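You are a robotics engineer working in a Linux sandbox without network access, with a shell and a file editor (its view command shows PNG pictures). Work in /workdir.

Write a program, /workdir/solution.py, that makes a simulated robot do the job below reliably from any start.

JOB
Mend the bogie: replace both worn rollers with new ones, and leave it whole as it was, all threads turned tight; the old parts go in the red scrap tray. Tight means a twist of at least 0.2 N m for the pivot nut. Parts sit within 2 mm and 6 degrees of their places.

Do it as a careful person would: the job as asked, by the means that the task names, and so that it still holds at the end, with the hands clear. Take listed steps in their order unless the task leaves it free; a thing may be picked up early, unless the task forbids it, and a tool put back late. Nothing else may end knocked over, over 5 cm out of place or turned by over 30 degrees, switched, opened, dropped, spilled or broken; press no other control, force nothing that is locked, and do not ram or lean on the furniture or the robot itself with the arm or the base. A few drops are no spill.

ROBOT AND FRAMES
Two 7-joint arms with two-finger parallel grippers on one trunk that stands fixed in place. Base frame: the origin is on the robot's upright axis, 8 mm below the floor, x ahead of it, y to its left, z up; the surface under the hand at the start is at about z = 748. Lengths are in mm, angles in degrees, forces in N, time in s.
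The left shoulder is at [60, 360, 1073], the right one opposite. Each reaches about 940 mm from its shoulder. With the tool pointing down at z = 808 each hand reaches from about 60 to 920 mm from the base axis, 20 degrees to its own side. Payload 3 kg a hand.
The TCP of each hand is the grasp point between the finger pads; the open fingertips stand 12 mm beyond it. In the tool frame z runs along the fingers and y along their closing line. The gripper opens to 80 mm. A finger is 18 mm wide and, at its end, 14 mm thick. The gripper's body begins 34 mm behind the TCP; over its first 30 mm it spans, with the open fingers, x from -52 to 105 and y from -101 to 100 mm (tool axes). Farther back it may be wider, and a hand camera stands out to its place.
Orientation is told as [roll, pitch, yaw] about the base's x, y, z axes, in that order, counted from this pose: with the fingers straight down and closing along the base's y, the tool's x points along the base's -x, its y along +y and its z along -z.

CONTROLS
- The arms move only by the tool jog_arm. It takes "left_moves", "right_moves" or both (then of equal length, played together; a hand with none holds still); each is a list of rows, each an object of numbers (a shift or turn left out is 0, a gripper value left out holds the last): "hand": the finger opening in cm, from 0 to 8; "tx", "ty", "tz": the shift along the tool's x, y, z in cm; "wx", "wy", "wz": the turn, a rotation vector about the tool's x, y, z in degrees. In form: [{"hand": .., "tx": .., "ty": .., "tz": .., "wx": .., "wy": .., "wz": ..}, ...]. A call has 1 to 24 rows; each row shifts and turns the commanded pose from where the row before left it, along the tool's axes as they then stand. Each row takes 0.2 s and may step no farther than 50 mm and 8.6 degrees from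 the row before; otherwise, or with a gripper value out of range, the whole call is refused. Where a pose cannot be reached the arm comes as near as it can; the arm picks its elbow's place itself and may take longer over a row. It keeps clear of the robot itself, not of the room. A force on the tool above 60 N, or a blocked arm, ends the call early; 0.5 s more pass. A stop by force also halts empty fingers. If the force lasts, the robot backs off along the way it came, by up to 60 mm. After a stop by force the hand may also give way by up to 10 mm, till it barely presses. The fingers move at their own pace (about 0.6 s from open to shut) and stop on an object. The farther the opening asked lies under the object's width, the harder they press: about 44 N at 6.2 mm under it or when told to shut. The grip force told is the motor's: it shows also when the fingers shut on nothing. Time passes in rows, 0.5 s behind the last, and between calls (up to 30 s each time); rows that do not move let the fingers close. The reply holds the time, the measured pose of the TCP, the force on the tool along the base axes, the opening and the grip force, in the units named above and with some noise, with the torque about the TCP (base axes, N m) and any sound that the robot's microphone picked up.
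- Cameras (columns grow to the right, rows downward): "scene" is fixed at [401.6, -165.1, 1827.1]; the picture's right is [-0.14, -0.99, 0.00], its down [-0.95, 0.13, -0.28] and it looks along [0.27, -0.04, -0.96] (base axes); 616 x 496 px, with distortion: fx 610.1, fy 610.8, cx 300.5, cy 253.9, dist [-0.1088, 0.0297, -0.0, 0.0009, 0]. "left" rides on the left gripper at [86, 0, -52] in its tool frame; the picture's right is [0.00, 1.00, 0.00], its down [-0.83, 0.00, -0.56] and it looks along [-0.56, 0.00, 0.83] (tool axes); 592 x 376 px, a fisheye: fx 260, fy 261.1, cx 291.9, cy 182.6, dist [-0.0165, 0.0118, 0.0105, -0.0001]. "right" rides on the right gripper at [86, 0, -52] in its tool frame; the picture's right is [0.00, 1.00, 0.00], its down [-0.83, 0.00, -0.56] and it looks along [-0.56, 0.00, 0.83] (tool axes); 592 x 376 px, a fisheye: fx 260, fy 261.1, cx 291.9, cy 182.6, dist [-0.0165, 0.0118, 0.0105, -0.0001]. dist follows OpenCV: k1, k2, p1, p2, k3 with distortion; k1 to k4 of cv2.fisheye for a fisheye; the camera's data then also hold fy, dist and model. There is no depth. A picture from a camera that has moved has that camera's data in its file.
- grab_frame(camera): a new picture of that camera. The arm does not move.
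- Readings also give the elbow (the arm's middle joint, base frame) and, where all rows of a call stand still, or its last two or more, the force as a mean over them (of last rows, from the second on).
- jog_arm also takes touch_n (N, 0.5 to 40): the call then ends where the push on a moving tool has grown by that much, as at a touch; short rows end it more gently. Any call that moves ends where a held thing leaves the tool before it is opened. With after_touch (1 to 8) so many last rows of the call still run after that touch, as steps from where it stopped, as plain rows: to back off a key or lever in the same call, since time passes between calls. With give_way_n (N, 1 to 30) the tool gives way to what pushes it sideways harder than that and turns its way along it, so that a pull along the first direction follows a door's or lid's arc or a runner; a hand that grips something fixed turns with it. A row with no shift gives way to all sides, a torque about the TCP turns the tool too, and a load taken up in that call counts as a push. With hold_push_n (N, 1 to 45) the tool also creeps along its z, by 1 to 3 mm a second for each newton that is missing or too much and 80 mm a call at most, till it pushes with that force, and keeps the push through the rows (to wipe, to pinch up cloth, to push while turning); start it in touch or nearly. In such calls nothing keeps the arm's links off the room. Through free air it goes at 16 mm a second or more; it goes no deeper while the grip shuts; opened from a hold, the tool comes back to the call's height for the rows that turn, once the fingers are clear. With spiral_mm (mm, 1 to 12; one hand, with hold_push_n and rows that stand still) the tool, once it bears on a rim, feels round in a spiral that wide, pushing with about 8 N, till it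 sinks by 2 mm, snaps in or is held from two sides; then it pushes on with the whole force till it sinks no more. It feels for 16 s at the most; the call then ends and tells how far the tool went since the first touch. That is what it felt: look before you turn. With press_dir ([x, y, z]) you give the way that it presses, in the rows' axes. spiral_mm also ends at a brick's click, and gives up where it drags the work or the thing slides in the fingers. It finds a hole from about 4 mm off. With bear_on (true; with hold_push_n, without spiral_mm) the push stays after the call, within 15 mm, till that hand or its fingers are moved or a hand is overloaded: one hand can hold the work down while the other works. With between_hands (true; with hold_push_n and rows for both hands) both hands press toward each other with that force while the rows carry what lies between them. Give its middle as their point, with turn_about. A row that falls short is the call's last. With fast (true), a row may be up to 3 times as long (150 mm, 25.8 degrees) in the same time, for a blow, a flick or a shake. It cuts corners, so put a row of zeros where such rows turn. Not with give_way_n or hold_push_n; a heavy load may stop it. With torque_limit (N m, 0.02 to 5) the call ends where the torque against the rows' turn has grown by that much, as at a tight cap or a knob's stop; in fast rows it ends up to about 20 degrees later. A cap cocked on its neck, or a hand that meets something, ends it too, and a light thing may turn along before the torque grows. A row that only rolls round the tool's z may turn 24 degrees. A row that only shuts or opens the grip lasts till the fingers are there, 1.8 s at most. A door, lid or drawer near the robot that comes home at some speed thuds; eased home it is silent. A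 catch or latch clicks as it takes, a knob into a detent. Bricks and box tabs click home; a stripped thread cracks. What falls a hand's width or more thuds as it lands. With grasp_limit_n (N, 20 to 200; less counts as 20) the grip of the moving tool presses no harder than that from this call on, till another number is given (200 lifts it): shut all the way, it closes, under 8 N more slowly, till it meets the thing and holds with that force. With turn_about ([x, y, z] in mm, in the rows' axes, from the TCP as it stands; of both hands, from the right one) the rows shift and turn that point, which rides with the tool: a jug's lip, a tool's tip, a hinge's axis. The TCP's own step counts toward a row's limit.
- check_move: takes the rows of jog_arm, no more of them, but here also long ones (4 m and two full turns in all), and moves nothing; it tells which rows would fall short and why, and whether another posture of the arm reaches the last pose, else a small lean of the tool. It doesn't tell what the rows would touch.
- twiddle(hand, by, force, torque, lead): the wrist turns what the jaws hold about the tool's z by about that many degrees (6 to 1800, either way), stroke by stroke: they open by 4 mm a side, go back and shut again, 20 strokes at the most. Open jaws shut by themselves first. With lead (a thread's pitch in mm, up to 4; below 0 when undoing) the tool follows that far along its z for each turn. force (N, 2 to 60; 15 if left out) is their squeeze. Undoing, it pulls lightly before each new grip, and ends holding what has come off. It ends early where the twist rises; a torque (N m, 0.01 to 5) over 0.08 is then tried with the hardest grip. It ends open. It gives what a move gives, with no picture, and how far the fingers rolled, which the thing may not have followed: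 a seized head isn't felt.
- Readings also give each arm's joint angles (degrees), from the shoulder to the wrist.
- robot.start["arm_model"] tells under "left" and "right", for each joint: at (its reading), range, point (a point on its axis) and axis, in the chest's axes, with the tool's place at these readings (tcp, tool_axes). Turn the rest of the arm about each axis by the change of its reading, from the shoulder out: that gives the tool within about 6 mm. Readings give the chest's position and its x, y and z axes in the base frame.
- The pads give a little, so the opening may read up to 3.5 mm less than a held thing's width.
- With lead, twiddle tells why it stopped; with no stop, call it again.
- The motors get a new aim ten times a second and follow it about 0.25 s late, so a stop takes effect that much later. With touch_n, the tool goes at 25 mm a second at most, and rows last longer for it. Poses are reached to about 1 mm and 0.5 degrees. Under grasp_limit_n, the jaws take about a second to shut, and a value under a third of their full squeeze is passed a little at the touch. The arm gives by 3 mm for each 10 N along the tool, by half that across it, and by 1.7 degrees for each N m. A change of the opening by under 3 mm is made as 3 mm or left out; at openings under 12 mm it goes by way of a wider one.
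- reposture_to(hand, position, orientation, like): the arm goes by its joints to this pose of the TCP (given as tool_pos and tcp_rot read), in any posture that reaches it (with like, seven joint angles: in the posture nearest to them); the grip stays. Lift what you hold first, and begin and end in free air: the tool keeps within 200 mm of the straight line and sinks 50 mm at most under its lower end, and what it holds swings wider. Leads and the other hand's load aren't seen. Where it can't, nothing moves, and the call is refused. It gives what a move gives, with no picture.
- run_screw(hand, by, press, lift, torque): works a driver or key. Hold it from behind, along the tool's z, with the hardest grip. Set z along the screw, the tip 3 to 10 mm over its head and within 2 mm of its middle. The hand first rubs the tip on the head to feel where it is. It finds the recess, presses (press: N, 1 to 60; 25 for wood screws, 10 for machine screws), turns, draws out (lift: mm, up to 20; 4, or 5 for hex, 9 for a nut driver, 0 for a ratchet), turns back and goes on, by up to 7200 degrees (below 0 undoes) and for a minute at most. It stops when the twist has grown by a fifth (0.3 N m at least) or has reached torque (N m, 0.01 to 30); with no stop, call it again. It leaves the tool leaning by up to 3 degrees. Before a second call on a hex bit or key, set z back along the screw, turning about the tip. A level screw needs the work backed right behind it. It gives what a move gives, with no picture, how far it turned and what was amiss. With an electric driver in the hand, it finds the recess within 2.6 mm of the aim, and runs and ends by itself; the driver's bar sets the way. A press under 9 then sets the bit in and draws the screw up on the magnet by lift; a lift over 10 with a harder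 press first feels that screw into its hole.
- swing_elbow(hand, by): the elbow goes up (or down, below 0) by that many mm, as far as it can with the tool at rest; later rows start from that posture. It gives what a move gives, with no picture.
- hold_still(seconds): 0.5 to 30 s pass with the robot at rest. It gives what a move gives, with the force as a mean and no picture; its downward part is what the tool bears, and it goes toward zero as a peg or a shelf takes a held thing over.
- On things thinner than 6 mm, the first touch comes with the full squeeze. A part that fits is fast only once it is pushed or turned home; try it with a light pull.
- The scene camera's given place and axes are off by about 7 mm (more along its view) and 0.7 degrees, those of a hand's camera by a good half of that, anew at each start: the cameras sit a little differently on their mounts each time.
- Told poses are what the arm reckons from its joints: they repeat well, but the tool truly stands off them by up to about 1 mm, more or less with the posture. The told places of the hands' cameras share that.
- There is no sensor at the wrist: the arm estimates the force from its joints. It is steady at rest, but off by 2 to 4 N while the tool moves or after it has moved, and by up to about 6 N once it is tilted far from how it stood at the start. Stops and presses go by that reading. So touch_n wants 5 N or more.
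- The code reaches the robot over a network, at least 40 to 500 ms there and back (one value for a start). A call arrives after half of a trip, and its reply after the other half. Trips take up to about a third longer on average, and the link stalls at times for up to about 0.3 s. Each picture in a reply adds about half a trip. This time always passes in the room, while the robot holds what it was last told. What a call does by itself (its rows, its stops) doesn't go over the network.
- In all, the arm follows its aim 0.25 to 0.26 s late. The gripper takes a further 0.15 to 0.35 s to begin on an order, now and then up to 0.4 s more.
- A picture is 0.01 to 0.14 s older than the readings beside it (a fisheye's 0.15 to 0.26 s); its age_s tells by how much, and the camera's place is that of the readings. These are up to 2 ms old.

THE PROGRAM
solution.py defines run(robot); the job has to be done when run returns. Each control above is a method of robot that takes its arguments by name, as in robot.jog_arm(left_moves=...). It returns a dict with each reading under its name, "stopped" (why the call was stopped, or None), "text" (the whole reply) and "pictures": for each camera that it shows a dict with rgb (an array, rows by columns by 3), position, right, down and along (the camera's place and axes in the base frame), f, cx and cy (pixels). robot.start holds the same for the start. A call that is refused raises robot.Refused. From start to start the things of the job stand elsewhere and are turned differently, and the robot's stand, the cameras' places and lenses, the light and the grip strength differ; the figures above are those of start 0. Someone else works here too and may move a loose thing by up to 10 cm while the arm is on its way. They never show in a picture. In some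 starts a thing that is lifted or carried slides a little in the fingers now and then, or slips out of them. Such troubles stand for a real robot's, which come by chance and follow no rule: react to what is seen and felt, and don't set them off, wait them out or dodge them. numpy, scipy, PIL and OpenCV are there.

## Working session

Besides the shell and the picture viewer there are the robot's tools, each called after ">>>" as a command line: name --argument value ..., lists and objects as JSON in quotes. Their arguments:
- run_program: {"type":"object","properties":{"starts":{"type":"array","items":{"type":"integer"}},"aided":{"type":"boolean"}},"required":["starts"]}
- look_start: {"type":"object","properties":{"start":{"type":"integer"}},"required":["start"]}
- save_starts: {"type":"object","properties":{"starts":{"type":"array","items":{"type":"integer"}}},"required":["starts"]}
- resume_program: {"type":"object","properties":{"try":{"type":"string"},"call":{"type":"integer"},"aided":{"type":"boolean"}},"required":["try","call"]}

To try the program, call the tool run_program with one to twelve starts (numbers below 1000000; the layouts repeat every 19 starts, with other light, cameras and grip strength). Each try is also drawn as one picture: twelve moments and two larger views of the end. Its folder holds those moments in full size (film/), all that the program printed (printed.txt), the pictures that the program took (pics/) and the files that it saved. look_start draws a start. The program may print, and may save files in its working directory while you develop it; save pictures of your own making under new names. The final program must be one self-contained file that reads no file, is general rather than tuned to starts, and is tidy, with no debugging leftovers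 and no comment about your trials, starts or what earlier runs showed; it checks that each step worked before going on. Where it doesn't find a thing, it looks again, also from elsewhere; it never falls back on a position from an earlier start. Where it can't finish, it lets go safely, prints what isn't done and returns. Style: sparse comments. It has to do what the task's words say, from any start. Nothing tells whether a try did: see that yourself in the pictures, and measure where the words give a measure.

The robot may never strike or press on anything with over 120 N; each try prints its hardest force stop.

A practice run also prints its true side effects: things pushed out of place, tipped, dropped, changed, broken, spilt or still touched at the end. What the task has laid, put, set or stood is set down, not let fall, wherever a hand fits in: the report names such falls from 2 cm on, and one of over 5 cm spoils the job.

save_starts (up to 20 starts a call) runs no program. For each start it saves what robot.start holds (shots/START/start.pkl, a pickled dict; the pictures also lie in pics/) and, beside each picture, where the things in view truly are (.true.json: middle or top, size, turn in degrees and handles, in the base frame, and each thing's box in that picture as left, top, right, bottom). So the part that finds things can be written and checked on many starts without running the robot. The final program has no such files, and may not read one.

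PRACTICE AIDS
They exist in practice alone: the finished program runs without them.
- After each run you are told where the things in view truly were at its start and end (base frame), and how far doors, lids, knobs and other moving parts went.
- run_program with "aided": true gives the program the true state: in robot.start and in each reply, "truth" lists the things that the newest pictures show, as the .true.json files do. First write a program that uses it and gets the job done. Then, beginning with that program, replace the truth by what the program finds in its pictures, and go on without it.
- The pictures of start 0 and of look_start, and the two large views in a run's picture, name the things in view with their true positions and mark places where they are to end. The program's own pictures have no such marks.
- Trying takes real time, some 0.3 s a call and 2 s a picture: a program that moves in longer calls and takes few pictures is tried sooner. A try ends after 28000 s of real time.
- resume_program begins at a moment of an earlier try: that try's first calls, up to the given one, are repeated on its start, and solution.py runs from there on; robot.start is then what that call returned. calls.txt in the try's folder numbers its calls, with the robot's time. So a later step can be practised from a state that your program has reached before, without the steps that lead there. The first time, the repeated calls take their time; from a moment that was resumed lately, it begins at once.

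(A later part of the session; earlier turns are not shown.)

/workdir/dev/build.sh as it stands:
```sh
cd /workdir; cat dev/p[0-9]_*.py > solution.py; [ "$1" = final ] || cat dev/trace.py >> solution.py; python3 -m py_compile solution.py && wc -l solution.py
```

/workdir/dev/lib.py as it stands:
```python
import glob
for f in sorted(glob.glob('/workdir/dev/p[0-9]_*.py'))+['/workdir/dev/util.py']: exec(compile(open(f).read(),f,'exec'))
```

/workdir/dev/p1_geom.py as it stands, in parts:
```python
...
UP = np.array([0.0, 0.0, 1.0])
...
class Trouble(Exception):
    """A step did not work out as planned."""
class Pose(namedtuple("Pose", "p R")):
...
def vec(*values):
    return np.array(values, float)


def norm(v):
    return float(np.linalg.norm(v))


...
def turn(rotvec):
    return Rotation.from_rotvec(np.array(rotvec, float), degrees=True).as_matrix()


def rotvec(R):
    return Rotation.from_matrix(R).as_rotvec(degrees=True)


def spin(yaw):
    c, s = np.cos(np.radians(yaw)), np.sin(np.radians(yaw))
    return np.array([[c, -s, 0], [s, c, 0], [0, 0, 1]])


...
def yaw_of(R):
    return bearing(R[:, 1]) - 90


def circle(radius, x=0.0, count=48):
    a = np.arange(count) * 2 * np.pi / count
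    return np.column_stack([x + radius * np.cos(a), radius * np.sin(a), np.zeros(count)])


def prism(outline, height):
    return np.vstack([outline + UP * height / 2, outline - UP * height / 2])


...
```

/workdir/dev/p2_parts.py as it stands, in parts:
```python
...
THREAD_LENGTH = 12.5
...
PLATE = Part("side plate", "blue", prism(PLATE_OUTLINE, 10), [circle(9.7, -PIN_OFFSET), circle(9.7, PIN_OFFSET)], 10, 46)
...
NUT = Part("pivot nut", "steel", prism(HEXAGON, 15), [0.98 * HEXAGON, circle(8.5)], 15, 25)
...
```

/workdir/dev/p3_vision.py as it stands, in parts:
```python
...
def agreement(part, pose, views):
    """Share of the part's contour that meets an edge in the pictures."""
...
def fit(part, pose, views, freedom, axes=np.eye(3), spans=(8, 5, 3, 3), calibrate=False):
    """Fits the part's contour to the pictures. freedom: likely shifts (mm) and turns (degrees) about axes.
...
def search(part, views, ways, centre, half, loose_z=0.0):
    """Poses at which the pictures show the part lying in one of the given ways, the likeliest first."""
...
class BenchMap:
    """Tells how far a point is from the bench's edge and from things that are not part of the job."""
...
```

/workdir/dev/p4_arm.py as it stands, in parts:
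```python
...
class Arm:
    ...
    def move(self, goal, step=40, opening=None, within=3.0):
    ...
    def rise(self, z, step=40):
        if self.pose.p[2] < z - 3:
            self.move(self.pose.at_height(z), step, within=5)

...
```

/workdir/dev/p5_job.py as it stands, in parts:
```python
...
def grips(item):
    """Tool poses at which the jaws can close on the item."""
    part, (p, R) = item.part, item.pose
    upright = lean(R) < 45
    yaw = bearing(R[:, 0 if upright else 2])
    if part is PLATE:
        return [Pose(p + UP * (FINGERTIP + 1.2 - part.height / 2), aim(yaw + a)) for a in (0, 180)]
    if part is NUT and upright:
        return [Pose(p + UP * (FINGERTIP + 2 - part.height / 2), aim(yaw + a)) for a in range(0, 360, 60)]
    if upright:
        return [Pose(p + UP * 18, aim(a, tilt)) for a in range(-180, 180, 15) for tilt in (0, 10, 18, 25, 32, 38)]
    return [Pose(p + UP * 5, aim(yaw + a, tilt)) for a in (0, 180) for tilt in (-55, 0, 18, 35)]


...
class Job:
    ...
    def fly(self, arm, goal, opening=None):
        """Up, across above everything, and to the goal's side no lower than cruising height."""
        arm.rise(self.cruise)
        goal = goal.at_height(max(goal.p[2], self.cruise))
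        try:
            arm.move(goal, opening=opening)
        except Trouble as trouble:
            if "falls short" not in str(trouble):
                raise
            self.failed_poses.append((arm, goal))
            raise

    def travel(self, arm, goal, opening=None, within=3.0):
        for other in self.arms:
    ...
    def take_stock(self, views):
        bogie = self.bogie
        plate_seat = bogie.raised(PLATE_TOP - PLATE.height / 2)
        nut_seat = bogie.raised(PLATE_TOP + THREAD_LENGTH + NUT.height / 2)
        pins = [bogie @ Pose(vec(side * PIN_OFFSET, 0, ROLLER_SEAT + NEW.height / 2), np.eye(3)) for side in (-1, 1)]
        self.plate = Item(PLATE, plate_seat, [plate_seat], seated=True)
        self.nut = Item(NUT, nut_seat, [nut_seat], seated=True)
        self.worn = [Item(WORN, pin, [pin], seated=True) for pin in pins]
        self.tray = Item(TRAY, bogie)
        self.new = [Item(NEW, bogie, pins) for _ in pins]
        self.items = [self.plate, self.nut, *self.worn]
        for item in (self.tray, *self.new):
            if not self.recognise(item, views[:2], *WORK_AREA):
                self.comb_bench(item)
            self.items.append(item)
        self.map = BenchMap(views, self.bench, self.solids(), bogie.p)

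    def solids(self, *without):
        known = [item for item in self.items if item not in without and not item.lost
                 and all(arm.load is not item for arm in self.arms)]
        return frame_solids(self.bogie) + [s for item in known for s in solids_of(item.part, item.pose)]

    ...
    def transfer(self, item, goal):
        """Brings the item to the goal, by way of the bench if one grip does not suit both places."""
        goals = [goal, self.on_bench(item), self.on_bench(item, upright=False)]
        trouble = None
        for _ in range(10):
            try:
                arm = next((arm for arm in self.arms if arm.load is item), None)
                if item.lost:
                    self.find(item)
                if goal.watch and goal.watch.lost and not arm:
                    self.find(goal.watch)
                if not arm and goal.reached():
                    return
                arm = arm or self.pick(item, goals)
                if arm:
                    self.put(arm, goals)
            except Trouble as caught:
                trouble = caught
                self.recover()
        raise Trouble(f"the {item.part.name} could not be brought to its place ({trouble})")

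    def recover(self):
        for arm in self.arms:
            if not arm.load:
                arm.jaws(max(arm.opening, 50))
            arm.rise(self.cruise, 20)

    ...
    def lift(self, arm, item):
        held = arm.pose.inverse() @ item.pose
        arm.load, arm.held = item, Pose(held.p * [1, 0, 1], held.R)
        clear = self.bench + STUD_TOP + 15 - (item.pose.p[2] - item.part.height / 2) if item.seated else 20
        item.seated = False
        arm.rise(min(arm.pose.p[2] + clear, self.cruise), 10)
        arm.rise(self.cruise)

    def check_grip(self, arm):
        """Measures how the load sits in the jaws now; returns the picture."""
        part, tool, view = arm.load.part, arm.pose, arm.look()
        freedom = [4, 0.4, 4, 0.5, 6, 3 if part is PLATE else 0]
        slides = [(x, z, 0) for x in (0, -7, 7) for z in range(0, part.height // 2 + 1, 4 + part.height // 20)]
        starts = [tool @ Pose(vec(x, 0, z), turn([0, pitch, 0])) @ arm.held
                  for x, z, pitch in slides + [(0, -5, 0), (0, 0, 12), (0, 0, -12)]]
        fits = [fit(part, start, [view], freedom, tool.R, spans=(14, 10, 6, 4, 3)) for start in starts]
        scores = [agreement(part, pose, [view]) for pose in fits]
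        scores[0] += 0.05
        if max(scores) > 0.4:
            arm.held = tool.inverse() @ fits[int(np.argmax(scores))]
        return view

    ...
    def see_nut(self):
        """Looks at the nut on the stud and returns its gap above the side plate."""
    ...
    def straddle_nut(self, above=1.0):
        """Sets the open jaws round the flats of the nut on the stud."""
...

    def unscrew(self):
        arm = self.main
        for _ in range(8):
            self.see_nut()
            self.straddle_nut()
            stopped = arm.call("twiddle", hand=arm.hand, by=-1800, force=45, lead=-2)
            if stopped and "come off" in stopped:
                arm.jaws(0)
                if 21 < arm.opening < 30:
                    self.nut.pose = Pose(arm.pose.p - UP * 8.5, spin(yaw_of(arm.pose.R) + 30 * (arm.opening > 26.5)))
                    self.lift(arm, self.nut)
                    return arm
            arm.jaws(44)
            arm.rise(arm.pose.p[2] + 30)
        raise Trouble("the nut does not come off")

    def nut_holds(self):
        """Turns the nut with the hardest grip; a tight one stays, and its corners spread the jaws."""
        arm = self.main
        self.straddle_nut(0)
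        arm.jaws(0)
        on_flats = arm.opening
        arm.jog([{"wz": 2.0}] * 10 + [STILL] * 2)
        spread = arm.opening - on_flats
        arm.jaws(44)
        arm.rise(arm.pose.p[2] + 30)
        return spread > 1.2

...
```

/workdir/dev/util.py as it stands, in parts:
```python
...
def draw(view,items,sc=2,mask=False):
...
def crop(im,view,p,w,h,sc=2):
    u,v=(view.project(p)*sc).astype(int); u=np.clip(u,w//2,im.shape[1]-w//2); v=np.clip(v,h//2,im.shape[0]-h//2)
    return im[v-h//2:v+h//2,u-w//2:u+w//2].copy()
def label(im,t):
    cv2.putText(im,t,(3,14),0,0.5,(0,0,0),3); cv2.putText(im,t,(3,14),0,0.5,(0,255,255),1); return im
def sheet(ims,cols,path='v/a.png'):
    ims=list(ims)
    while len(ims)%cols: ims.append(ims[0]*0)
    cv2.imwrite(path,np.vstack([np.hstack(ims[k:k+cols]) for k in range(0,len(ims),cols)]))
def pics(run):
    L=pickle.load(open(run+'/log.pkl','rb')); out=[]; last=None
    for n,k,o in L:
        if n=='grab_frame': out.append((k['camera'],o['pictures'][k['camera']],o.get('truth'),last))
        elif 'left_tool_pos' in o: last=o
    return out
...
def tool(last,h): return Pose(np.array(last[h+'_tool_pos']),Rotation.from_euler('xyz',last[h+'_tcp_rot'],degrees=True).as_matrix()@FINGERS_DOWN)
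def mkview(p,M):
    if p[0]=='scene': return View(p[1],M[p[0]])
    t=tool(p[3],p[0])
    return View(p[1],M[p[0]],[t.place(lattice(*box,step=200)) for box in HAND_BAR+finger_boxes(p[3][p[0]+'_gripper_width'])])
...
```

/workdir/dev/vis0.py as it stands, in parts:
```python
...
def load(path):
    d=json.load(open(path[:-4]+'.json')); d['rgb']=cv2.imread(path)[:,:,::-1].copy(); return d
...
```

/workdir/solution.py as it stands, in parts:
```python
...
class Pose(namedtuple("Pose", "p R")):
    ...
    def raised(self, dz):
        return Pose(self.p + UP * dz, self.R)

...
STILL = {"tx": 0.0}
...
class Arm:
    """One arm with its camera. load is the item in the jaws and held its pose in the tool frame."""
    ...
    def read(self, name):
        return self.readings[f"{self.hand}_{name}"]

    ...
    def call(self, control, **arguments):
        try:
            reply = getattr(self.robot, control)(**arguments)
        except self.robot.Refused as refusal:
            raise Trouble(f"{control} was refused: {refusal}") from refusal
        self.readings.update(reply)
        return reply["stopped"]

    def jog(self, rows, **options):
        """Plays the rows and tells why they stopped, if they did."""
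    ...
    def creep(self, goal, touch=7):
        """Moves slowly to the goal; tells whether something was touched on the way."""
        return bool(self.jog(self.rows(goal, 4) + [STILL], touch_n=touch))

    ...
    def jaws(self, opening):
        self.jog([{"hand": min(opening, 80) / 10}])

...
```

```bash
cd /workdir; sed -n '/>> tighten/,$p' runs/012_start5/trace.txt | cut -c1-200 | sed -n 10,50p; echo =====;  grep -vE '^[0-9]+ +jog_arm' runs/012_start13/trace.txt | cut -c1-170 | grep -B14 -A6 -m1 TROUBLE
```

```text
206   pic#49 right 
-- follow pivot nut True [599.1 -34.9 747.2] y60.5 l0.0 ag0.98 co0.36 ERR [-0.9 0.1 0.2] dy1.5 tilt0
207   jog_arm t452 r [599.6 -35.3 795.8] [0.3 -0.1 60.4] w50.2 F[0 0 1] q[20 38 11 108 -12 35 -22]  
208   jog_arm t455 r [599.4 -35.0 754.6] [-0.1 0.2 60.4] w50.2 F[0 -0 -0] q[21 43 10 106 -13 32 -21] {'touch_n': 7} 
209   pic#50 right 
-- follow pivot nut True [598.3 -36.5 747.2] y60.9 l0.0 ag0.76 co0.37 ERR [-1.7 -1.5 0.2] dy1.9 tilt0
210   jog_arm t456 r [599.5 -35.0 754.7] [-0.1 0.2 60.4] w24.2 F[1 -0 -0] q[21 43 10 106 -13 32 -21]  
211   jog_arm t457 r [599.2 -35.0 774.2] [-0.1 0.2 60.4] w24.2 F[-1 -2 -2] q[21 41 10 107 -13 33 -21]  
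212   jog_arm t459 r [598.4 -35.1 939.8] [-0.1 0.2 60.4] w24.2 F[0 -0 0] q[18 23 14 108 -8 50 -24]  
>> put 
213   jog_arm t461 r [763.9 -28.2 939.0] [0.1 -0.1 27.0] w24.2 F[-1 0 1] q[22 53 6 58 -5 70 0]  
214   pic#51 right pivot nut [764 -28 932] y146 t0
-- check_grip held [-2.1 0.3 7.8] [-0.8 -179.4 -0.0] | [765.6 -27.0 931.2] y27.5 l0.5 ag0.87 co0.17 ERR [1.6 1.0 -0.8] dy1.5 tilt0
215   jog_arm t462 r [759.9 -31.4 911.3] [0.1 -0.4 27.0] w24.2 F[1 -1 -0] q[21 52 6 62 -5 65 0]  
216   pic#52 right pivot nut [760 -31 904] y146 t1
-- check_grip held [-4.2 0.5 10.0] [-0.7 -178.5 0.1] | [763.5 -29.0 901.3] y27.5 l1.1 ag0.86 co0.03 ERR [3.5 2.0 -2.7] dy1.5 tilt1
217   jog_arm t464 r [758.0 -32.1 912.7] [-0.1 -1.4 27.0] w24.2 F[-1 -1 -0] q[21 51 6 65 -5 63 0]  
218   jog_arm t466 r [758.2 -32.1 882.3] [-0.1 -1.4 27.0] w24.2 F[-2 -0 2] q[21 53 6 66 -6 60 1] {'touch_n': 7} STOP r 11: touch
219   jog_arm t469 r [761.3 -30.2 875.5] [0.0 -1.8 26.6] w24.2 F[-0 -2 3] q[21 54 6 65 -6 60 1] {'hold_push_n': 12, 'spiral_mm': 5} STOP r 4: it sank and bears again, or is held from two sides
220   pic#53 right pivot nut [762 -30 868] y146 t0
-- check_grip held [-4.8 0.3 11.5] [-0.7 -170.7 0.2] | [765.8 -27.6 864.2] y27.1 l7.5 ag0.83 co0.18 ERR [3.8 2.4 -3.8] dy1.1 tilt0
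!! TROUBLE in put : the pivot nut did not come to rest where it should
>> recover 
221   jog_arm t470 l [479.3 399.7 1079.8] [-0.1 -0.1 0.0] w79.8 F[-0 -3 -1] q[-8 -22 2 141 1 62 -6]  
222   jog_arm t472 r [761.8 -30.3 939.7] [0.0 -1.8 26.6] w24.2 F[-0 1 -1] q[21 50 6 63 -5 66 1]  
>> put 
223   jog_arm t474 r [761.4 -36.8 939.3] [-0.3 -9.3 86.6] w24.2 F[1 -1 -1] q[10 48 20 69 -8 60 -60]  
224   pic#54 right pivot nut [761 -35 932] y-154 t8
-- check_grip held [-1.2 0.6 8.0] [-0.7 -169.1 0.1] | [761.0 -34.3 931.6] y87.0 l1.6 ag0.83 co0.27 ERR [0.0 0.7 -0.4] dy1.0 tilt8
225   jog_arm t476 r [761.9 -32.0 910.7] [0.2 -11.0 87.0] w24.2 F[1 -0 -1] q[9 51 21 69 -7 57 -61]  
226   pic#55 right pivot nut [762 -30 903] y-154 t9
-- check_grip held [-4.7 0.4 10.5] [-0.7 -174.2 0.2] | [761.8 -25.4 901.3] y87.5 l5.2 ag0.88 co0.21 ERR [-0.2 4.6 -1.7] dy1.5 tilt9
227   jog_arm t477 r [762.6 -35.1 912.7] [-0.3 -5.9 87.0] w24.2 F[-2 -2 0] q[12 52 18 66 -10 61 -59]  
228   jog_arm t480 r [762.3 -35.4 881.6] [0.2 -5.7 87.0] w24.2 F[-1 -1 1] q[12 54 18 66 -11 59 -59] {'touch_n': 7} STOP r 11: touch
229   jog_arm t483 r [762.0 -31.3 875.6] [0.1 -5.7 87.1] w24.2 F[-2 -1 2] q[13 55 18 66 -11 59 -59] {'hold_push_n': 12, 'spiral_mm': 5} STOP r 4: it sank and bears again, or is held from two sides
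230   pic#56 right 
-- check_grip held [-4.7 0.5 10.4] [-0.7 -170.4 0.2] | [761.8 -25.6 865.7] y87.6 l3.9 ag0.93 co0.10 ERR [-0.2 4.4 -2.3] dy0.6 tilt0
231   jog_arm t485 r [762.0 -31.2 875.5] [0.1 -5.7 87.1] w50.2 F[-1 -0 0] q[13 55 18 66 -11 59 -59]  
232   jog_arm t486 r [762.4 -31.1 900.5] [0.1 -5.7 87.1] w50.2 F[-1 1 0] q[13 53 18 65 -10 61 -59]  
233   jog_arm t487 r [762.4 -31.0 940.7] [0.1 -5.7 87.1] w50.2 F[-0 -0 -0] q[13 51 18 64 -10 65 -59]  
234   pic#57 right 
=====
122   pic#25 left 
-- follow new roller True [710.4 183.1 764.6] y-7.4 l0.0 ag0.93 co0.96 ERR [0.4 0.1 -0.4] dy0.0 tilt0
>> put 
127   pic#26 left new roller [773 -71 918] y172 t0
-- check_grip held [6.2 0.1 15.9] [-40.3 -151.5 8.7] | [773.1 -71.1 917.9] y-36.9 l1.0 ag0.95 co0.88 ERR [0.1 -0.1 -0.1] dy0.0 tilt0
129   pic#27 left new roller [773 -70 902] y172 t1
-- check_grip held [7.0 0.2 15.8] [-40.3 -151.5 8.8] | [773.0 -70.4 901.8] y-36.9 l0.2 ag0.93 co0.87 ERR [-0.0 -0.4 -0.2] dy0.0 tilt1
135   pic#28 left new roller [773 -71 803] y172 t0
-- sits_at new roller True [772.4 -69.8 803.4] y-37.5 l0.0 ag0.90 co0.71 ERR [-0.6 1.2 0.4] dy0.0 tilt0
>> transfer new roller
>> pick new roller
-- best_grip None
-- best_grip None
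-- best_grip None
!! TROUBLE in pick : no hand can get at the new roller
>> recover 
>> find new roller
140   pic#29 left 
-- sits_at new roller False [762.0 -165.9 802.2] y83.1 l0.0 ag0.06 co-0.09 ERR [-11.0 -94.9 -0.8] dy0.0 tilt0
-- recognise new roller True seated=False [866.1 -32.6 764.6] y3.8 l0.0 ag1.00 co0.78 ERR [0.1 -0.6 -0.4] dy0.0 tilt0
>> pick new roller
```

```bash
cd /workdir; cat > dev/slides.py <<'E'
import sys,re,glob
for f in sorted(sum([glob.glob('runs/%s*/trace.txt'%a) for a in sys.argv[1:]],[])):
    last=None; t=''
    for l in open(f):
        m=re.search(r' t(\d+) ',l)
        if m and l[0].isdigit() and 'pic#' not in l: t=m.group(1)
        if l.startswith('>> pick'): last=None; nm=l[8:].strip()
        if l.startswith('-- check_grip'):
            h=[float(x) for x in re.search(r'held \[(.*?)\]',l).group(1).split()]
            exp={'pivot nut':8,'side plate':8}.get(nm,17)
            if (last and max(abs(a-b) for a,b in zip(h,last))>2) or (not last and abs(h[2]-exp)>3): print(f[5:-10],'t'+t,nm,'SLIDE',last,l[14:].strip()[:150])
            last=h
        if 'False' in l and l.startswith('-- follow') or 'TROUBLE' in l and 'come off' not in l and 'no hand' not in l: print(f[5:-10],'t'+t,l.strip()[:150])
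E
python3 dev/slides.py 012; cat > dev/t.py <<'E'
from lib import *
import lib
D=[]
for run in glob.glob('runs/012_start*'):
    ps=pics(run); M=pickle.load(open(run+'/state.pkl','rb'))['mounts']
    for k,p in enumerate(ps):
        t=[t for t in p[2] if t['name']=='pivot nut']
        if not t or p[3] is None: continue
        tl=tool(p[3],p[0]); t=t[0]
        if norm(tl.p-t['centre'])<14 and p[3][p[0]+'_gripper_width']<30: D.append((run[9:],k,mkview(p,M),tl,t))
print(len(D))
for R,H,hole,top in ((14.2,15,8.5,.98),(13.9,15,8.5,.98),(13.86,14.8,8.3,.98),(13.7,14.8,8.3,.98)):
    hexa=circle(R,count=6); part=NUT._replace(hull=prism(hexa,H),rims=[top*hexa,circle(hole)],height=H); out=[]
    for run,k,v,tl,t in D:
        pose=Pose(np.array(t['centre']),tl.R@turn([180,0,0]))
        f=fit(part,pose,[v],[4,.4,4,.5,6,0],tl.R,spans=(6,4,3,3))
        out.append([*(tl.R.T@(f.p-pose.p)),rotvec(tl.R.T@f.R@pose.R.T@tl.R)[1],agreement(part,f,[v])])
    out=np.array(out); print(R,H,hole,'mean',out.mean(0),'sd',out.std(0))
ims=[]
for run,k,v,tl,t in D[:12]:
    pose=Pose(np.array(t['centre']),tl.R@turn([180,0,0])); f=fit(part,pose,[v],[4,.4,4,.5,6,0],tl.R,spans=(6,4,3,3))
    ims.append(label(crop(draw(v,[(part,f)],4),v,pose.p,340,340,4),run+' %d'%k))
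sheet(ims,4)
E
python3 dev/t.py
```

```text
012_start1 t445 -- follow side plate False [759.8 319.3 744.3] y152.3 l0.0 ag1.00 co0.85 ERR [-3.2 7.3 1.3] dy-0.7 tilt0
012_start1 t491 pivot nut SLIDE [-0.7, -0.1, 6.7] held [-3.2 0.1 8.8] [0.3 -177.8 0.0] | [759.5 93.0 900.4] y-25.1 l1.5 ag0.79 co-0.29 ERR [4.5 -2.0 -0.6] dy-0.1 tilt1
012_start13 t218 pivot nut SLIDE None held [-5.4 -0.2 11.2] [0.0 -178.0 0.0] | [629.9 -14.0 923.6] y60.4 l2.3 ag0.75 co0.32 ERR [2.9 5.0 -4.4] dy-0.6 tilt1
012_start13 t220 pivot nut SLIDE [-5.4, -0.2, 11.2] held [-1.6 0.0 8.1] [0.0 -171.5 -0.1] | [625.0 -22.6 772.7] y59.9 l6.6 ag0.76 co0.41 ERR [0.0 1.4 -1.3] dy-0.1 tilt3
012_start2 t254 pivot nut SLIDE None held [-5.2 -0.0 12.5] [-0.0 -176.9 0.0] | [617.5 -53.9 918.0] y60.5 l3.1 ag0.77 co0.35 ERR [2.5 5.1 -5.0] dy0.5 tilt0
012_start3 t266 !! TROUBLE in unscrew : the pivot nut slipped out
012_start5 t462 pivot nut SLIDE [-2.1, 0.3, 7.8] held [-4.2 0.5 10.0] [-0.7 -178.5 0.1] | [763.5 -29.0 901.3] y27.5 l1.1 ag0.86 co0.03 ERR [3.5 2.0 -2.7] dy1.5 tilt1
012_start5 t469 !! TROUBLE in put : the pivot nut did not come to rest where it should
012_start5 t474 pivot nut SLIDE [-4.8, 0.3, 11.5] held [-1.2 0.6 8.0] [-0.7 -169.1 0.1] | [761.0 -34.3 931.6] y87.0 l1.6 ag0.83 co0.27 ERR [0.0 0.7 -0.4] dy1.0 tilt8
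012_start5 t476 pivot nut SLIDE [-1.2, 0.6, 8.0] held [-4.7 0.4 10.5] [-0.7 -174.2 0.2] | [761.8 -25.4 901.3] y87.5 l5.2 ag0.88 co0.21 ERR [-0.2 4.6 -1.7] dy1.5 tilt9
22
14.2 15 8.5 mean [-3.66  0.19  2.23  1.92  0.86] sd [1.65 0.18 1.64 3.02 0.08]
13.9 15 8.5 mean [-3.15  0.2   1.96  1.7   0.85] sd [1.69 0.18 1.55 3.15 0.07]
13.86 14.8 8.3 mean [-2.33  0.19  1.42  1.98  0.85] sd [1.68 0.18 1.58 2.61 0.08]
13.7 14.8 8.3 mean [-2.1   0.18  1.35  1.93  0.85] sd [1.7  0.21 1.46 2.5  0.09]
```

View /workdir/v/a.png

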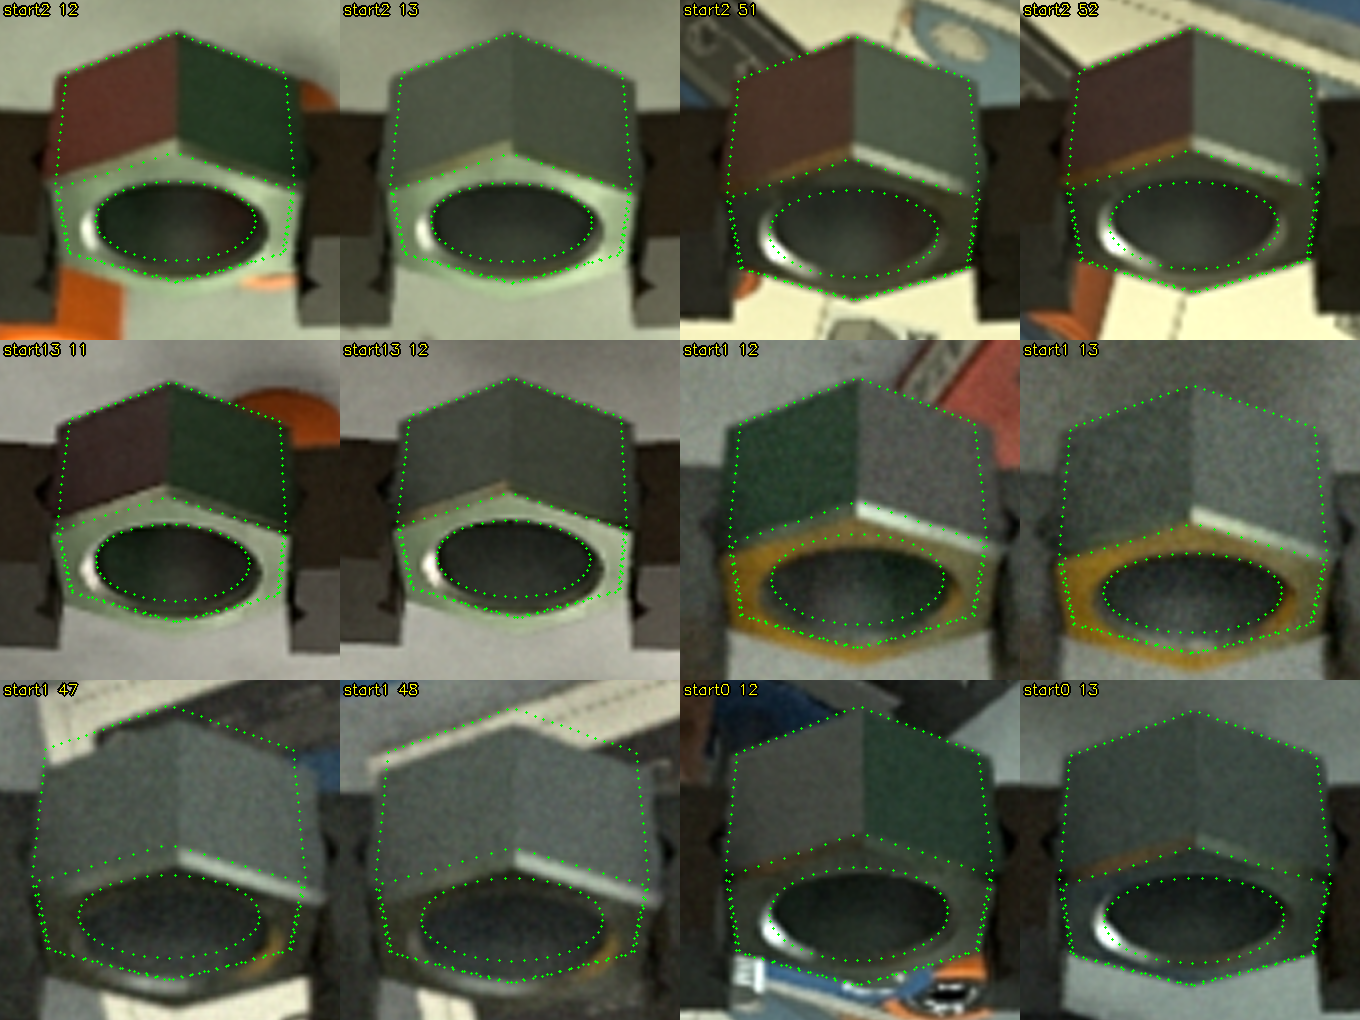

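```bash
cd /workdir; cat > dev/t.py <<'E'
from lib import *
import lib
D=[];B=[];S=[]
for run in glob.glob('runs/012_start*')+glob.glob('runs/011_start0'):
    ps=pics(run); st=pickle.load(open(run+'/state.pkl','rb')); M=st['mounts']
    for k,p in enumerate(ps[:70]):
        t=[t for t in p[2] if t['name']=='pivot nut']
        if not t or p[3] is None: continue
        tl=tool(p[3],p[0]); t=t[0]; d=norm(tl.p-t['centre'])
        if d<14 and p[3][p[0]+'_gripper_width']<30: D.append((run[9:],k,mkview(p,M),tl,t))
        elif d<75 and t['centre'][2]<800: B.append((run[9:],k,mkview(p,M),tl,t))
        elif d<62 and k>8 and (k<14 or 'start3' not in run): S.append((run[9:],k,mkview(p,M),tl,t))
print(len(D),len(B),len(S))
for R,H,hole,top in ((14.2,15,8.5,.98),(14.4,15,9.3,.98),(14.4,15,9.3,.94),(14.4,14.4,9.3,1),(14.4,15,0,.98),(14.4,14.4,9.0,1)):
    hexa=circle(R,count=6); part=NUT._replace(hull=prism(hexa,H),rims=[top*hexa]+([circle(hole)] if hole else []),height=H); print(R,H,hole,top)
    for nm,L,fr in (('free',D,[4,.4,4,.5,6,0]),('tight',D,[0.3,.4,4,.5,1,0]),('bench',B,[6,6,0,0,0,8]),('stud',S,[.5,.5,3,0,0,8])):
        out=[]
        for run,k,v,tl,t in L:
            pose=Pose(np.array(t['centre']),tl.R@turn([180,0,0]) if L is D else spin(t['yaw']))
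            f=fit(part,pose,[v],fr,tl.R if L is D else np.eye(3),spans=(6,4,3,3))
            out.append([*(tl.R.T@(f.p-pose.p)),rotvec(tl.R.T@f.R@pose.R.T@tl.R)[1 if L is D else 2],agreement(part,f,[v])])
        out=np.array(out); print('   ',nm,'mean',out.mean(0),'sd',out.std(0),'min ag %.2f'%out[:,4].min())
E
python3 dev/t.py
```

```text
24 15 38
14.2 15 8.5 0.98
    free mean [-3.56  0.17  2.15  1.58  0.86] sd [1.62 0.19 1.59 3.13 0.08] min ag 0.66
    tight mean [-0.12  0.15 -0.36  0.47  0.8 ] sd [0.06 0.23 0.69 0.88 0.12] min ag 0.49
    bench mean [ 0.13  0.36 -0.   -0.41  0.86] sd [0.82 0.35 0.02 0.85 0.1 ] min ag 0.64
    stud mean [ 0.01  0.23 -0.24  0.09  0.89] sd [0.21 0.65 0.82 0.82 0.05] min ag 0.80
14.4 15 9.3 0.98
    free mean [-3.74  0.05  2.18  2.2   0.84] sd [1.96 0.27 1.64 3.04 0.07] min ag 0.66
    tight mean [-0.13 -0.05 -0.46  0.87  0.76] sd [0.07 0.21 0.48 0.8  0.11] min ag 0.62
    bench mean [ 0.12  0.24 -0.    0.06  0.83] sd [0.76 0.35 0.02 0.92 0.09] min ag 0.68
    stud mean [-0.24  0.25  0.16 -0.02  0.87] sd [0.25 0.64 0.75 0.99 0.06] min ag 0.65
14.4 15 9.3 0.94
    free mean [-3.57  0.07  2.09  2.    0.81] sd [1.83 0.26 1.57 3.33 0.06] min ag 0.63
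    tight mean [-0.12  0.   -0.42  0.53  0.76] sd [0.06 0.19 0.57 0.72 0.11] min ag 0.63
    bench mean [ 0.34  0.26 -0.   -0.06  0.81] sd [0.85 0.36 0.02 0.75 0.11] min ag 0.54
    stud mean [-0.1   0.24 -0.07 -0.1   0.86] sd [0.18 0.61 0.77 1.37 0.07] min ag 0.64
14.4 14.4 9.3 1
    free mean [-2.31  0.08  1.21  2.82  0.82] sd [2.11 0.26 1.63 2.88 0.08] min ag 0.65
    tight mean [-0.07 -0.02 -0.52  0.86  0.76] sd [0.04 0.25 0.72 0.77 0.11] min ag 0.58
    bench mean [-0.07  0.28  0.   -0.05  0.82] sd [0.57 0.35 0.02 1.43 0.12] min ag 0.56
    stud mean [-0.19  0.24 -0.05  0.31  0.88] sd [0.23 0.65 0.85 0.97 0.05] min ag 0.77
14.4 15 0 0.98
    free mean [-4.41  0.12  2.77  1.57  0.91] sd [2.55 0.17 2.18 2.79 0.08] min ag 0.74
    tight mean [-0.12 -0.01 -0.06  1.04  0.76] sd [0.06 0.12 0.94 0.75 0.19] min ag 0.44
    bench mean [ 0.38  0.27 -0.   -0.03  0.84] sd [0.93 0.35 0.02 0.83 0.09] min ag 0.71
    stud mean [-0.22  0.25  0.07  0.15  0.92] sd [0.19 0.65 0.84 1.05 0.04] min ag 0.84
14.4 14.4 9.0 1
    free mean [-2.61  0.08  1.45  2.58  0.83] sd [2.12 0.23 1.69 2.81 0.07] min ag 0.68
    tight mean [-0.08 -0.03 -0.55  0.76  0.78] sd [0.04 0.24 0.68 0.72 0.12] min ag 0.56
    bench mean [-0.15  0.29  0.   -0.15  0.86] sd [0.57 0.35 0.02 1.18 0.09] min ag 0.69
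    stud mean [-0.16  0.23 -0.06  0.38  0.89] sd [0.22 0.65 0.87 0.91 0.05] min ag 0.79
```

```bash
cd /workdir; python3 - <<'E'
import pickle
L=pickle.load(open('/workdir/runs/012_start3/log.pkl','rb'))
for i in (53,55,56,70): print(i+1,L[i][2]['text'][:1500],'\n')
E
grep -n -B3 -A8 'follow side plate False' runs/012_start1/trace.txt | cut -c1-170
```

```text
54 t: 263.5
left_tool_pos: [777.1, 70.3, 877.2]
left_tcp_rot: [-0.2, 0.3, 86.6]
left_force: [1.7, 0.3, -1.5]
left_ft_torque: [0.2, 0.01, -0.05]
left_gripper_width: 24.4
left_gripper_force: 44.0
left_joint angles: [30.0, 55.6, -13.2, 62.5, 12.5, 62.9, 103.4]
left_elbow: [334.9, 222.8, 1185.2]
right_tool_pos: [478.8, -399.5, 1080.0]
right_tcp_rot: [0.0, -0.2, 0.0]
right_force: [0.1, 1.8, 1.3]
right_ft_torque: [-0.33, -0.04, 0.19]
right_gripper_width: 80.1
right_gripper_force: 0.1
right_joint angles: [-8.2, -22.6, 2.6, 140.9, 1.1, 61.4, -6.4]
right_elbow: [16.0, -350.0, 1396.0]
chest position: [0.1, 0.1, 1073.0]
chest axes: [[1.0, 0.0, 0.0], [0.0, 1.0, 0.0], [0.0, 0.0, 1.0]]
fingers rolled: -540.0
strokes: 4
stopped: it has come off its thread and is still held 

56 t: 265.8
left_tool_pos: [777.1, 70.4, 895.8]
left_tcp_rot: [-0.2, 0.3, 86.6]
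left_force: [1.6, -0.3, -2.5]
left_ft_torque: [0.29, 0.06, 0.05]
left_gripper_width: 16.9
left_gripper_force: 0.1
left_joint angles: [30.0, 54.2, -13.4, 62.2, 12.3, 64.6, 103.5]
left_elbow: [331.9, 225.0, 1192.8]
right_tool_pos: [478.7, -399.5, 1080.0]
right_tcp_rot: [0.0, -0.2, 0.0]
right_force: [0.0, 1.8, 1.2]
right_ft_torque: [-0.32, -0.03, 0.2]
right_gripper_width: 80.1
right_gripper_force: 0.1
right_joint angles: [-8.2, -22.6, 2.6, 140.9, 1.1, 61.4, -6.4]
right_elbow: [16.0, -350.0, 1396.0]
left joints allow a turn about the tool's z of: [330.0, -20.0]
chest position: [0.1, 0.1, 1073.0]
chest axes: [[1.0, 0.0, 0.0], [0.0, 1.0, 0.0], [0.0, 0.0, 1.0]] 

57 t: 266.5
left_tool_pos: [777.0, 70.4, 898.0]
left_tcp_rot: [-0.2, 0.3, 86.6]
left_force: [1.1, -0.4, -2.7]
left_ft_torque: [0.24, 0.02, -0.04]
left_gripper_width: 0.0
left_gripper_force: 29.9
left_joint angles: [30.0, 54.0, -13.4, 62.2, 12.2, 64.8, 103.5]
left_elbow: [332.1, 225.0, 1194.0]
right_tool_pos: [478.7, -399.5, 1080.1]
right_tcp_rot: [0.0, -0.2, 0.0]
right_force: [-0.2, 1.9, 1.2]
right_ft_torque: [-0.35, -0.06, 0.19]
right_gripper_width: 80.1
right_gripper_force: 0.1
right_joint angles: [-8.2, -22.6, 2.6, 140.9, 1.1, 61.4, -6.4]
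right_elbow: [16.0, -350.0, 1396.0]
left joints allow a turn about the tool's z of: [330.0, -20.0]
chest position: [-0.0, 0.1, 1073.0]
chest axes: [[1.0, 0.0, 0.0001], [0.0, 1.0, 0.0], [-0.0001, 0.0, 1.0]]
stopped in row 1 (left hand): the held thing left the tool; the commanded pose is now the measured one 

71 t: 300.2
left_tool_pos: [777.1, 70.2, 873.1]
left_tcp_rot: [-0.1, 0.1, -83.4]
left_force: [2.2, -0.5, 0.1]
left_mean force: [2.22, -0.56, 0.14]
left_ft_torque: [0.12, 0.25, 0.01]
left_gripper_width: 38.2
left_gripper_force: 0.1
left_joint angles: [13.9, 56.3, 13.5, 61.7, -12.6, 63.4, -56.1]
left_elbow: [354.1, 267.1, 1180.9]
right_tool_pos: [478.8, -399.5, 1080.0]
right_tcp_rot: [0.0, -0.2, 0.0]
right_force: [0.7, 1.5, 0.5]
right_mean force: [0.75, 1.5, 0.47]
right_ft_torque: [-0.3, 0.13, 0.16]
right_gripper_width: 80.1
right_gripper_force: 0.0
right_joint angles: [-8.2, -22.6, 2.6, 140.9, 1.1, 61.4, -6.3]
right_elbow: [16.0, -349.9, 1396.0]
chest position: [0.1, 0.1, 1073.0]
chest axes: [[1.0, 0.0, 0.0], [0.0, 1.0, 0.0], [0.0, 0.0, 1.0]]
fingers rolled: -7.0
strokes: 2
stopped: it turns too hard, or the strokes slip, at about 1.03 N m 

238-172   pic#37 left side plate [763 312 743] y-27 t0
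239--- sits_at side plate False [757.1 94.1 843.3] y95.0 l0.0 ag0.00 co0.00 ERR [-5.9 -217.9 100.3] dy-58.0 tilt0
240--- recognise side plate True seated=False [759.8 319.3 744.3] y152.3 l0.0 ag1.00 co0.85 ERR [-3.2 7.3 1.3] dy-0.7 tilt0
241:-- follow side plate False [759.8 319.3 744.3] y152.3 l0.0 ag1.00 co0.85 ERR [-3.2 7.3 1.3] dy-0.7 tilt0
242->> pick side plate
243--- best_grip left [759.8 319.3 752.8] yaw -28 tilt 0
244-173   jog_arm t446 l [718.4 394.2 939.9] [0.4 -0.1 -30.6] w71.0 F[1 -0 -0] q[-4 27 1 101 -1 52 -33]  
245-174   jog_arm t448 l [759.8 319.1 939.4] [0.0 0.1 -27.8] w71.0 F[1 1 -0] q[2 34 2 89 -1 57 -24]  
246-175   pic#38 left 
247--- follow side plate True [764.6 312.0 744.3] y152.5 l0.0 ag1.00 co0.79 ERR [1.6 -0.0 1.3] dy-0.5 tilt0
248-176   jog_arm t450 l [764.9 311.2 807.0] [-0.1 -0.1 -27.2] w71.0 F[-1 0 1] q[3 47 2 88 -2 45 -22]  
249-177   pic#39 left 
```

```bash
cd /workdir; cat dev/p[1-4]_*.py > solution.py; cat >> solution.py <<'E'
def run(robot):
    a=Arm(robot,'left',dict(robot.start))
    def say(t,s=None):
        o=robot.grab_frame(camera='left'); n=[(t['centre'],t['yaw'],t['tilt']) for t in o['truth'] if t['name']=='pivot nut']
        print(t,a.read('tool_pos'),a.read('tcp_rot')[2],a.opening,a.read('force'),a.read('ft_torque'),n,(s or '')[:90])
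    say('start'); a.jaws(0); say('shut')
    s=a.creep(a.pose.raised(6),10); say('pull',str(s))
    if s:
        a.jog([{'tz':0.2},STILL,STILL]); say('relax')
        s=a.jog([{'wz':-3}]*6+[STILL],torque_limit=0.3); say('back',s)
        s=a.jog([{'wz':5}]*12+[STILL],torque_limit=0.3); say('fwd',s)
        s=a.call('twiddle',hand='left',by=-400,force=45,lead=-2); say('undo',s)
        if not (s and 'come off' in s):
            s=a.call('twiddle',hand='left',by=360,force=25,lead=2,torque=0.3); say('in',s)
            s=a.call('twiddle',hand='left',by=-900,force=45,lead=-2); say('undo',s)
    a.jaws(0); s=a.creep(a.pose.raised(10),10); say('pull',str(s))
E
```

```text
(no output)
```

>>> resume_program --try "012_start3" --call 70 --aided true

```text
start 3: the program ran to its end; ended at 295 s after 8 calls; force stops 0; side effects: lr nut is still touched; picture: runs/013_start3/film.png
truly, at the start (base frame, mm): side plate middle [778.0, 70.0, 841.0], turned -84.0 degrees; new roller middle [620.0, 100.0, 767.0], turned 15.0 degrees; new roller middle [671.0, 338.0, 767.0], turned 16.0 degrees; pivot nut middle [778.0, 70.0, 854.0], turned -84.0 degrees; worn roller middle [773.0, 118.0, 805.0], turned -84.0 degrees; worn roller middle [782.0, 22.0, 805.0], turned -84.0 degrees; red scrap tray top [814.0, -147.0, 741.0], turned -84.0 degrees; red steel tray middle [814.0, -147.0, 755.0], turned -84.0 degrees
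truly, at the end (base frame, mm): side plate middle [778.0, 70.0, 841.0], turned -84.0 degrees; new roller middle [620.0, 100.0, 767.0], turned 15.0 degrees; new roller middle [671.0, 338.0, 767.0], turned 16.0 degrees; pivot nut middle [778.0, 70.0, 881.0], turned 90.0 degrees; worn roller middle [773.0, 118.0, 805.0], turned -84.0 degrees; worn roller middle [782.0, 22.0, 805.0], turned -84.0 degrees; red scrap tray top [814.0, -147.0, 741.0], turned -84.0 degrees; red steel tray middle [814.0, -147.0, 755.0], turned -84.0 degrees; wheel leaflet middle [1056.0, 208.0, 870.0], turned -84.0 degrees
start [777.2, 69.5, 873.0] -91.2 43.9 [1.4, -1.5, -0.5] [0.29, 0.06, 0.02] [([778.0, 70.0, 866.0], 90.0, 0)] 
shut [777.1, 69.5, 873.0] -90.9 24.4 [0.9, -1.1, 0.4] [0.29, 0.15, 0.02] [([778.0, 70.0, 866.0], 90.0, 0)] 
pull [777.1, 69.7, 878.5] -90.8 24.4 [1.7, -1.2, -0.5] [0.33, 0.14, 0.0] [([777.0, 70.0, 871.0], 90.0, 0)] False
pull [777.2, 69.5, 888.4] -90.8 24.4 [1.9, -1.6, -2.8] [0.32, 0.12, -0.17] [([778.0, 70.0, 881.0], 90.0, 0)] False
```

```bash
cd /workdir; cat > dev/ed.py <<'E'
def sub(f,a,b):
    f='/workdir/dev/'+f; s=open(f).read(); assert s.count(a)==1,(f,a,s.count(a)); open(f,'w').write(s.replace(a,b))
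def between(f,a,b,new):
    f='/workdir/dev/'+f; s=open(f).read(); i=s.index(a); j=s.index(b,i) if b else len(s); open(f,'w').write(s[:i]+new+s[j:])
E
cd dev; python3 - <<'E'
from ed import *
J='p5_job.py'
sub(J,"for tilt in (0, 10, 18, 25, 32, 38)]","\n                for tilt in (0, 10, 18, 25, 32, 38, -25, -38, -48)]")
sub(J,"range(-180, 180, 15) \n","range(-180, 180, 15)\n")
between(J,"        freedom = [4, 0.4, 4, 0.5, 6, 3 if part is PLATE else 0]","        fits = [fit(part, start",'''        slides = [(0, z, 0) for z in range(-part.height // 10, part.height // 2 + 1, 2 + part.height // 15)]
        if part is NUT:
            freedom = [0.3, 0.4, 4, 0.5, 1, 0]
        else:
            freedom = [4, 0.4, 4, 0.5, 6, 3 if part is PLATE else 0]
            slides += [(x, z, 0) for x in (-7, 7) for z in (0, 7)] + [(0, 0, 12), (0, 0, -12)]
        starts = [tool @ Pose(vec(x, 0, z), turn([0, pitch, 0])) @ arm.held for x, z, pitch in [(0, 0, 0)] + slides]
''')
between(J,"    def unscrew(self):","    def nut_holds(self):",'''    def draw_nut(self):
        """Pulls lightly at the straddled nut and lifts it away if it is off its thread."""
        arm, start = self.main, self.main.pose
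        arm.jaws(0)
        if not 21 < arm.opening < 30 or arm.creep(start.raised(8), touch=10):
            arm.move(start, opening=44)
            return False
        self.nut.pose = Pose(arm.pose.p - UP * 8, spin(yaw_of(arm.pose.R) + 30 * (arm.opening > 26.5)))
        self.lift(arm, self.nut)
        return True

    def unscrew(self):
        arm = self.main
        for _ in range(6):
            gap = self.see_nut()
            self.straddle_nut()
            if gap > THREAD_LENGTH - 1.5 and self.draw_nut():
                return arm
            stopped = arm.call("twiddle", hand=arm.hand, by=-1800, force=45, lead=-2) or ""
            if "come off" in stopped and self.draw_nut():
                return arm
            if "too hard" in stopped and gap > THREAD_LENGTH / 2:
                arm.call("twiddle", hand=arm.hand, by=180, force=25, lead=2, torque=0.3)
            arm.jaws(44)
            arm.rise(arm.pose.p[2] + 30)
        raise Trouble("the nut does not come off")

''')
sub(J,'''        self.map = BenchMap(views, self.bench, self.solids(), bogie.p)
''','''        self.new.sort(key=lambda item: -min(norm(item.pose.p - arm.shoulder) for arm in self.arms))
        self.map = BenchMap(views, self.bench, self.solids(), bogie.p)
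''')
sub(J,'''        trouble = None
        for _ in range(10):
''','''        troubles = []
        for _ in range(12):
''')
sub(J,'''            except Trouble as caught:
                trouble = caught
                self.recover()
        raise Trouble(f"the {item.part.name} could not be brought to its place ({trouble})")
''','''            except Trouble as trouble:
                troubles.append(str(trouble))
                self.recover()
                if troubles.count(str(trouble)) > 3:
                    break
        raise Trouble(f"the {item.part.name} could not be brought to its place ({'; '.join(set(troubles))})")
''')
E
cd ..; python3 dev/plan_test.py | sed -n '6p;13,19p'; sh dev/build.sh
```

```text
5 nut@[-160.    0.] | side:r t0 y87>60 (2,0) | worn:r t10 y60>60 (1,1) | worn:r t10 y75>-60 (4,2) | new :l t10 y-15>-64 (2,2) | new :l t48 y-90>-143 (4,14) | side:r t0 y60>87 (0,2) | pivo:r t0 y60>27 (0,2) 0.8s
12 nut@[-160.    0.] | side:r t0 y93>60 (2,0) | worn:r t10 y60>60 (1,1) | worn:r t10 y75>75 (3,2) | new :l t10 y-45>-61 (1,2) | new :l* t0 y-15>-39 (0,0) | new :r t25 y60>63 (4,2) | side:r t0 y60>93 (0,2) | pivo:r t0 y60>33 (0,2) 1.1s
13 nut@[-140.   40.] | side:r t0 y83>30 (0,0) | worn:r t10 y60>60 (1,1) | worn:r t0 y75>30 (2,1) | new :r t38 y-180>-80 (12,6) | new :l t25 y-30>-59 (2,4) | side:r t0 y30>83 (0,0) | pivo:r t0 y60>23 (0,1) 0.7s
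14 nut@[-160.  -40.] | side:r t0 y86>60 (0,0) | worn:r t0 y-75>15 (2,1) | worn:r t0 y75>30 (2,1) | new :l t25 y-30>-68 (4,3) | new :r t0 y45>-79 (0,2) | side:r t0 y60>86 (0,0) | pivo:r t0 y60>26 (0,0) 0.7s
15 nut@[-160.    0.] | side:r t0 y89>30 (2,0) | worn:r t10 y60>60 (1,1) | worn:r t0 y75>30 (3,1) | new :l t25 y-45>-54 (2,3) | new :r t10 y45>54 (3,1) | side:r t0 y30>89 (0,2) | pivo:r t0 y60>29 (0,2) 0.8s
16 nut@[-140.   60.] | side:r t0 y85>60 (1,0) | worn:r t0 y-75>15 (1,1) | worn:r t0 y75>30 (2,1) | new :r t25 y30>63 (5,2) | new :l t25 y-30>-51 (2,7) | side:r t0 y60>85 (0,1) | pivo:r t0 y60>25 (0,1) 0.6s
17 nut@[-160.    0.] | side:r t0 y89>60 (2,0) | worn:r t10 y60>60 (1,1) | worn:r t0 y75>30 (3,1) | new :l t25 y-15>-71 (5,2) | new :l t10 y-30>-75 (1,4) | side:r t0 y60>89 (0,2) | pivo:r t0 y60>29 (0,2) 0.9s
18 nut@[-140.   60.] | side:r t0 y85>30 (0,0) | worn:r t0 y-75>15 (1,1) | worn:r t0 y75>30 (0,1) | new :r t38 y15>43 (6,5) | new :r t0 y45>70 (2,0) | side:r t0 y30>85 (0,0) | pivo:r t0 y60>25 (0,0) 0.5s
1212 solution.py
```

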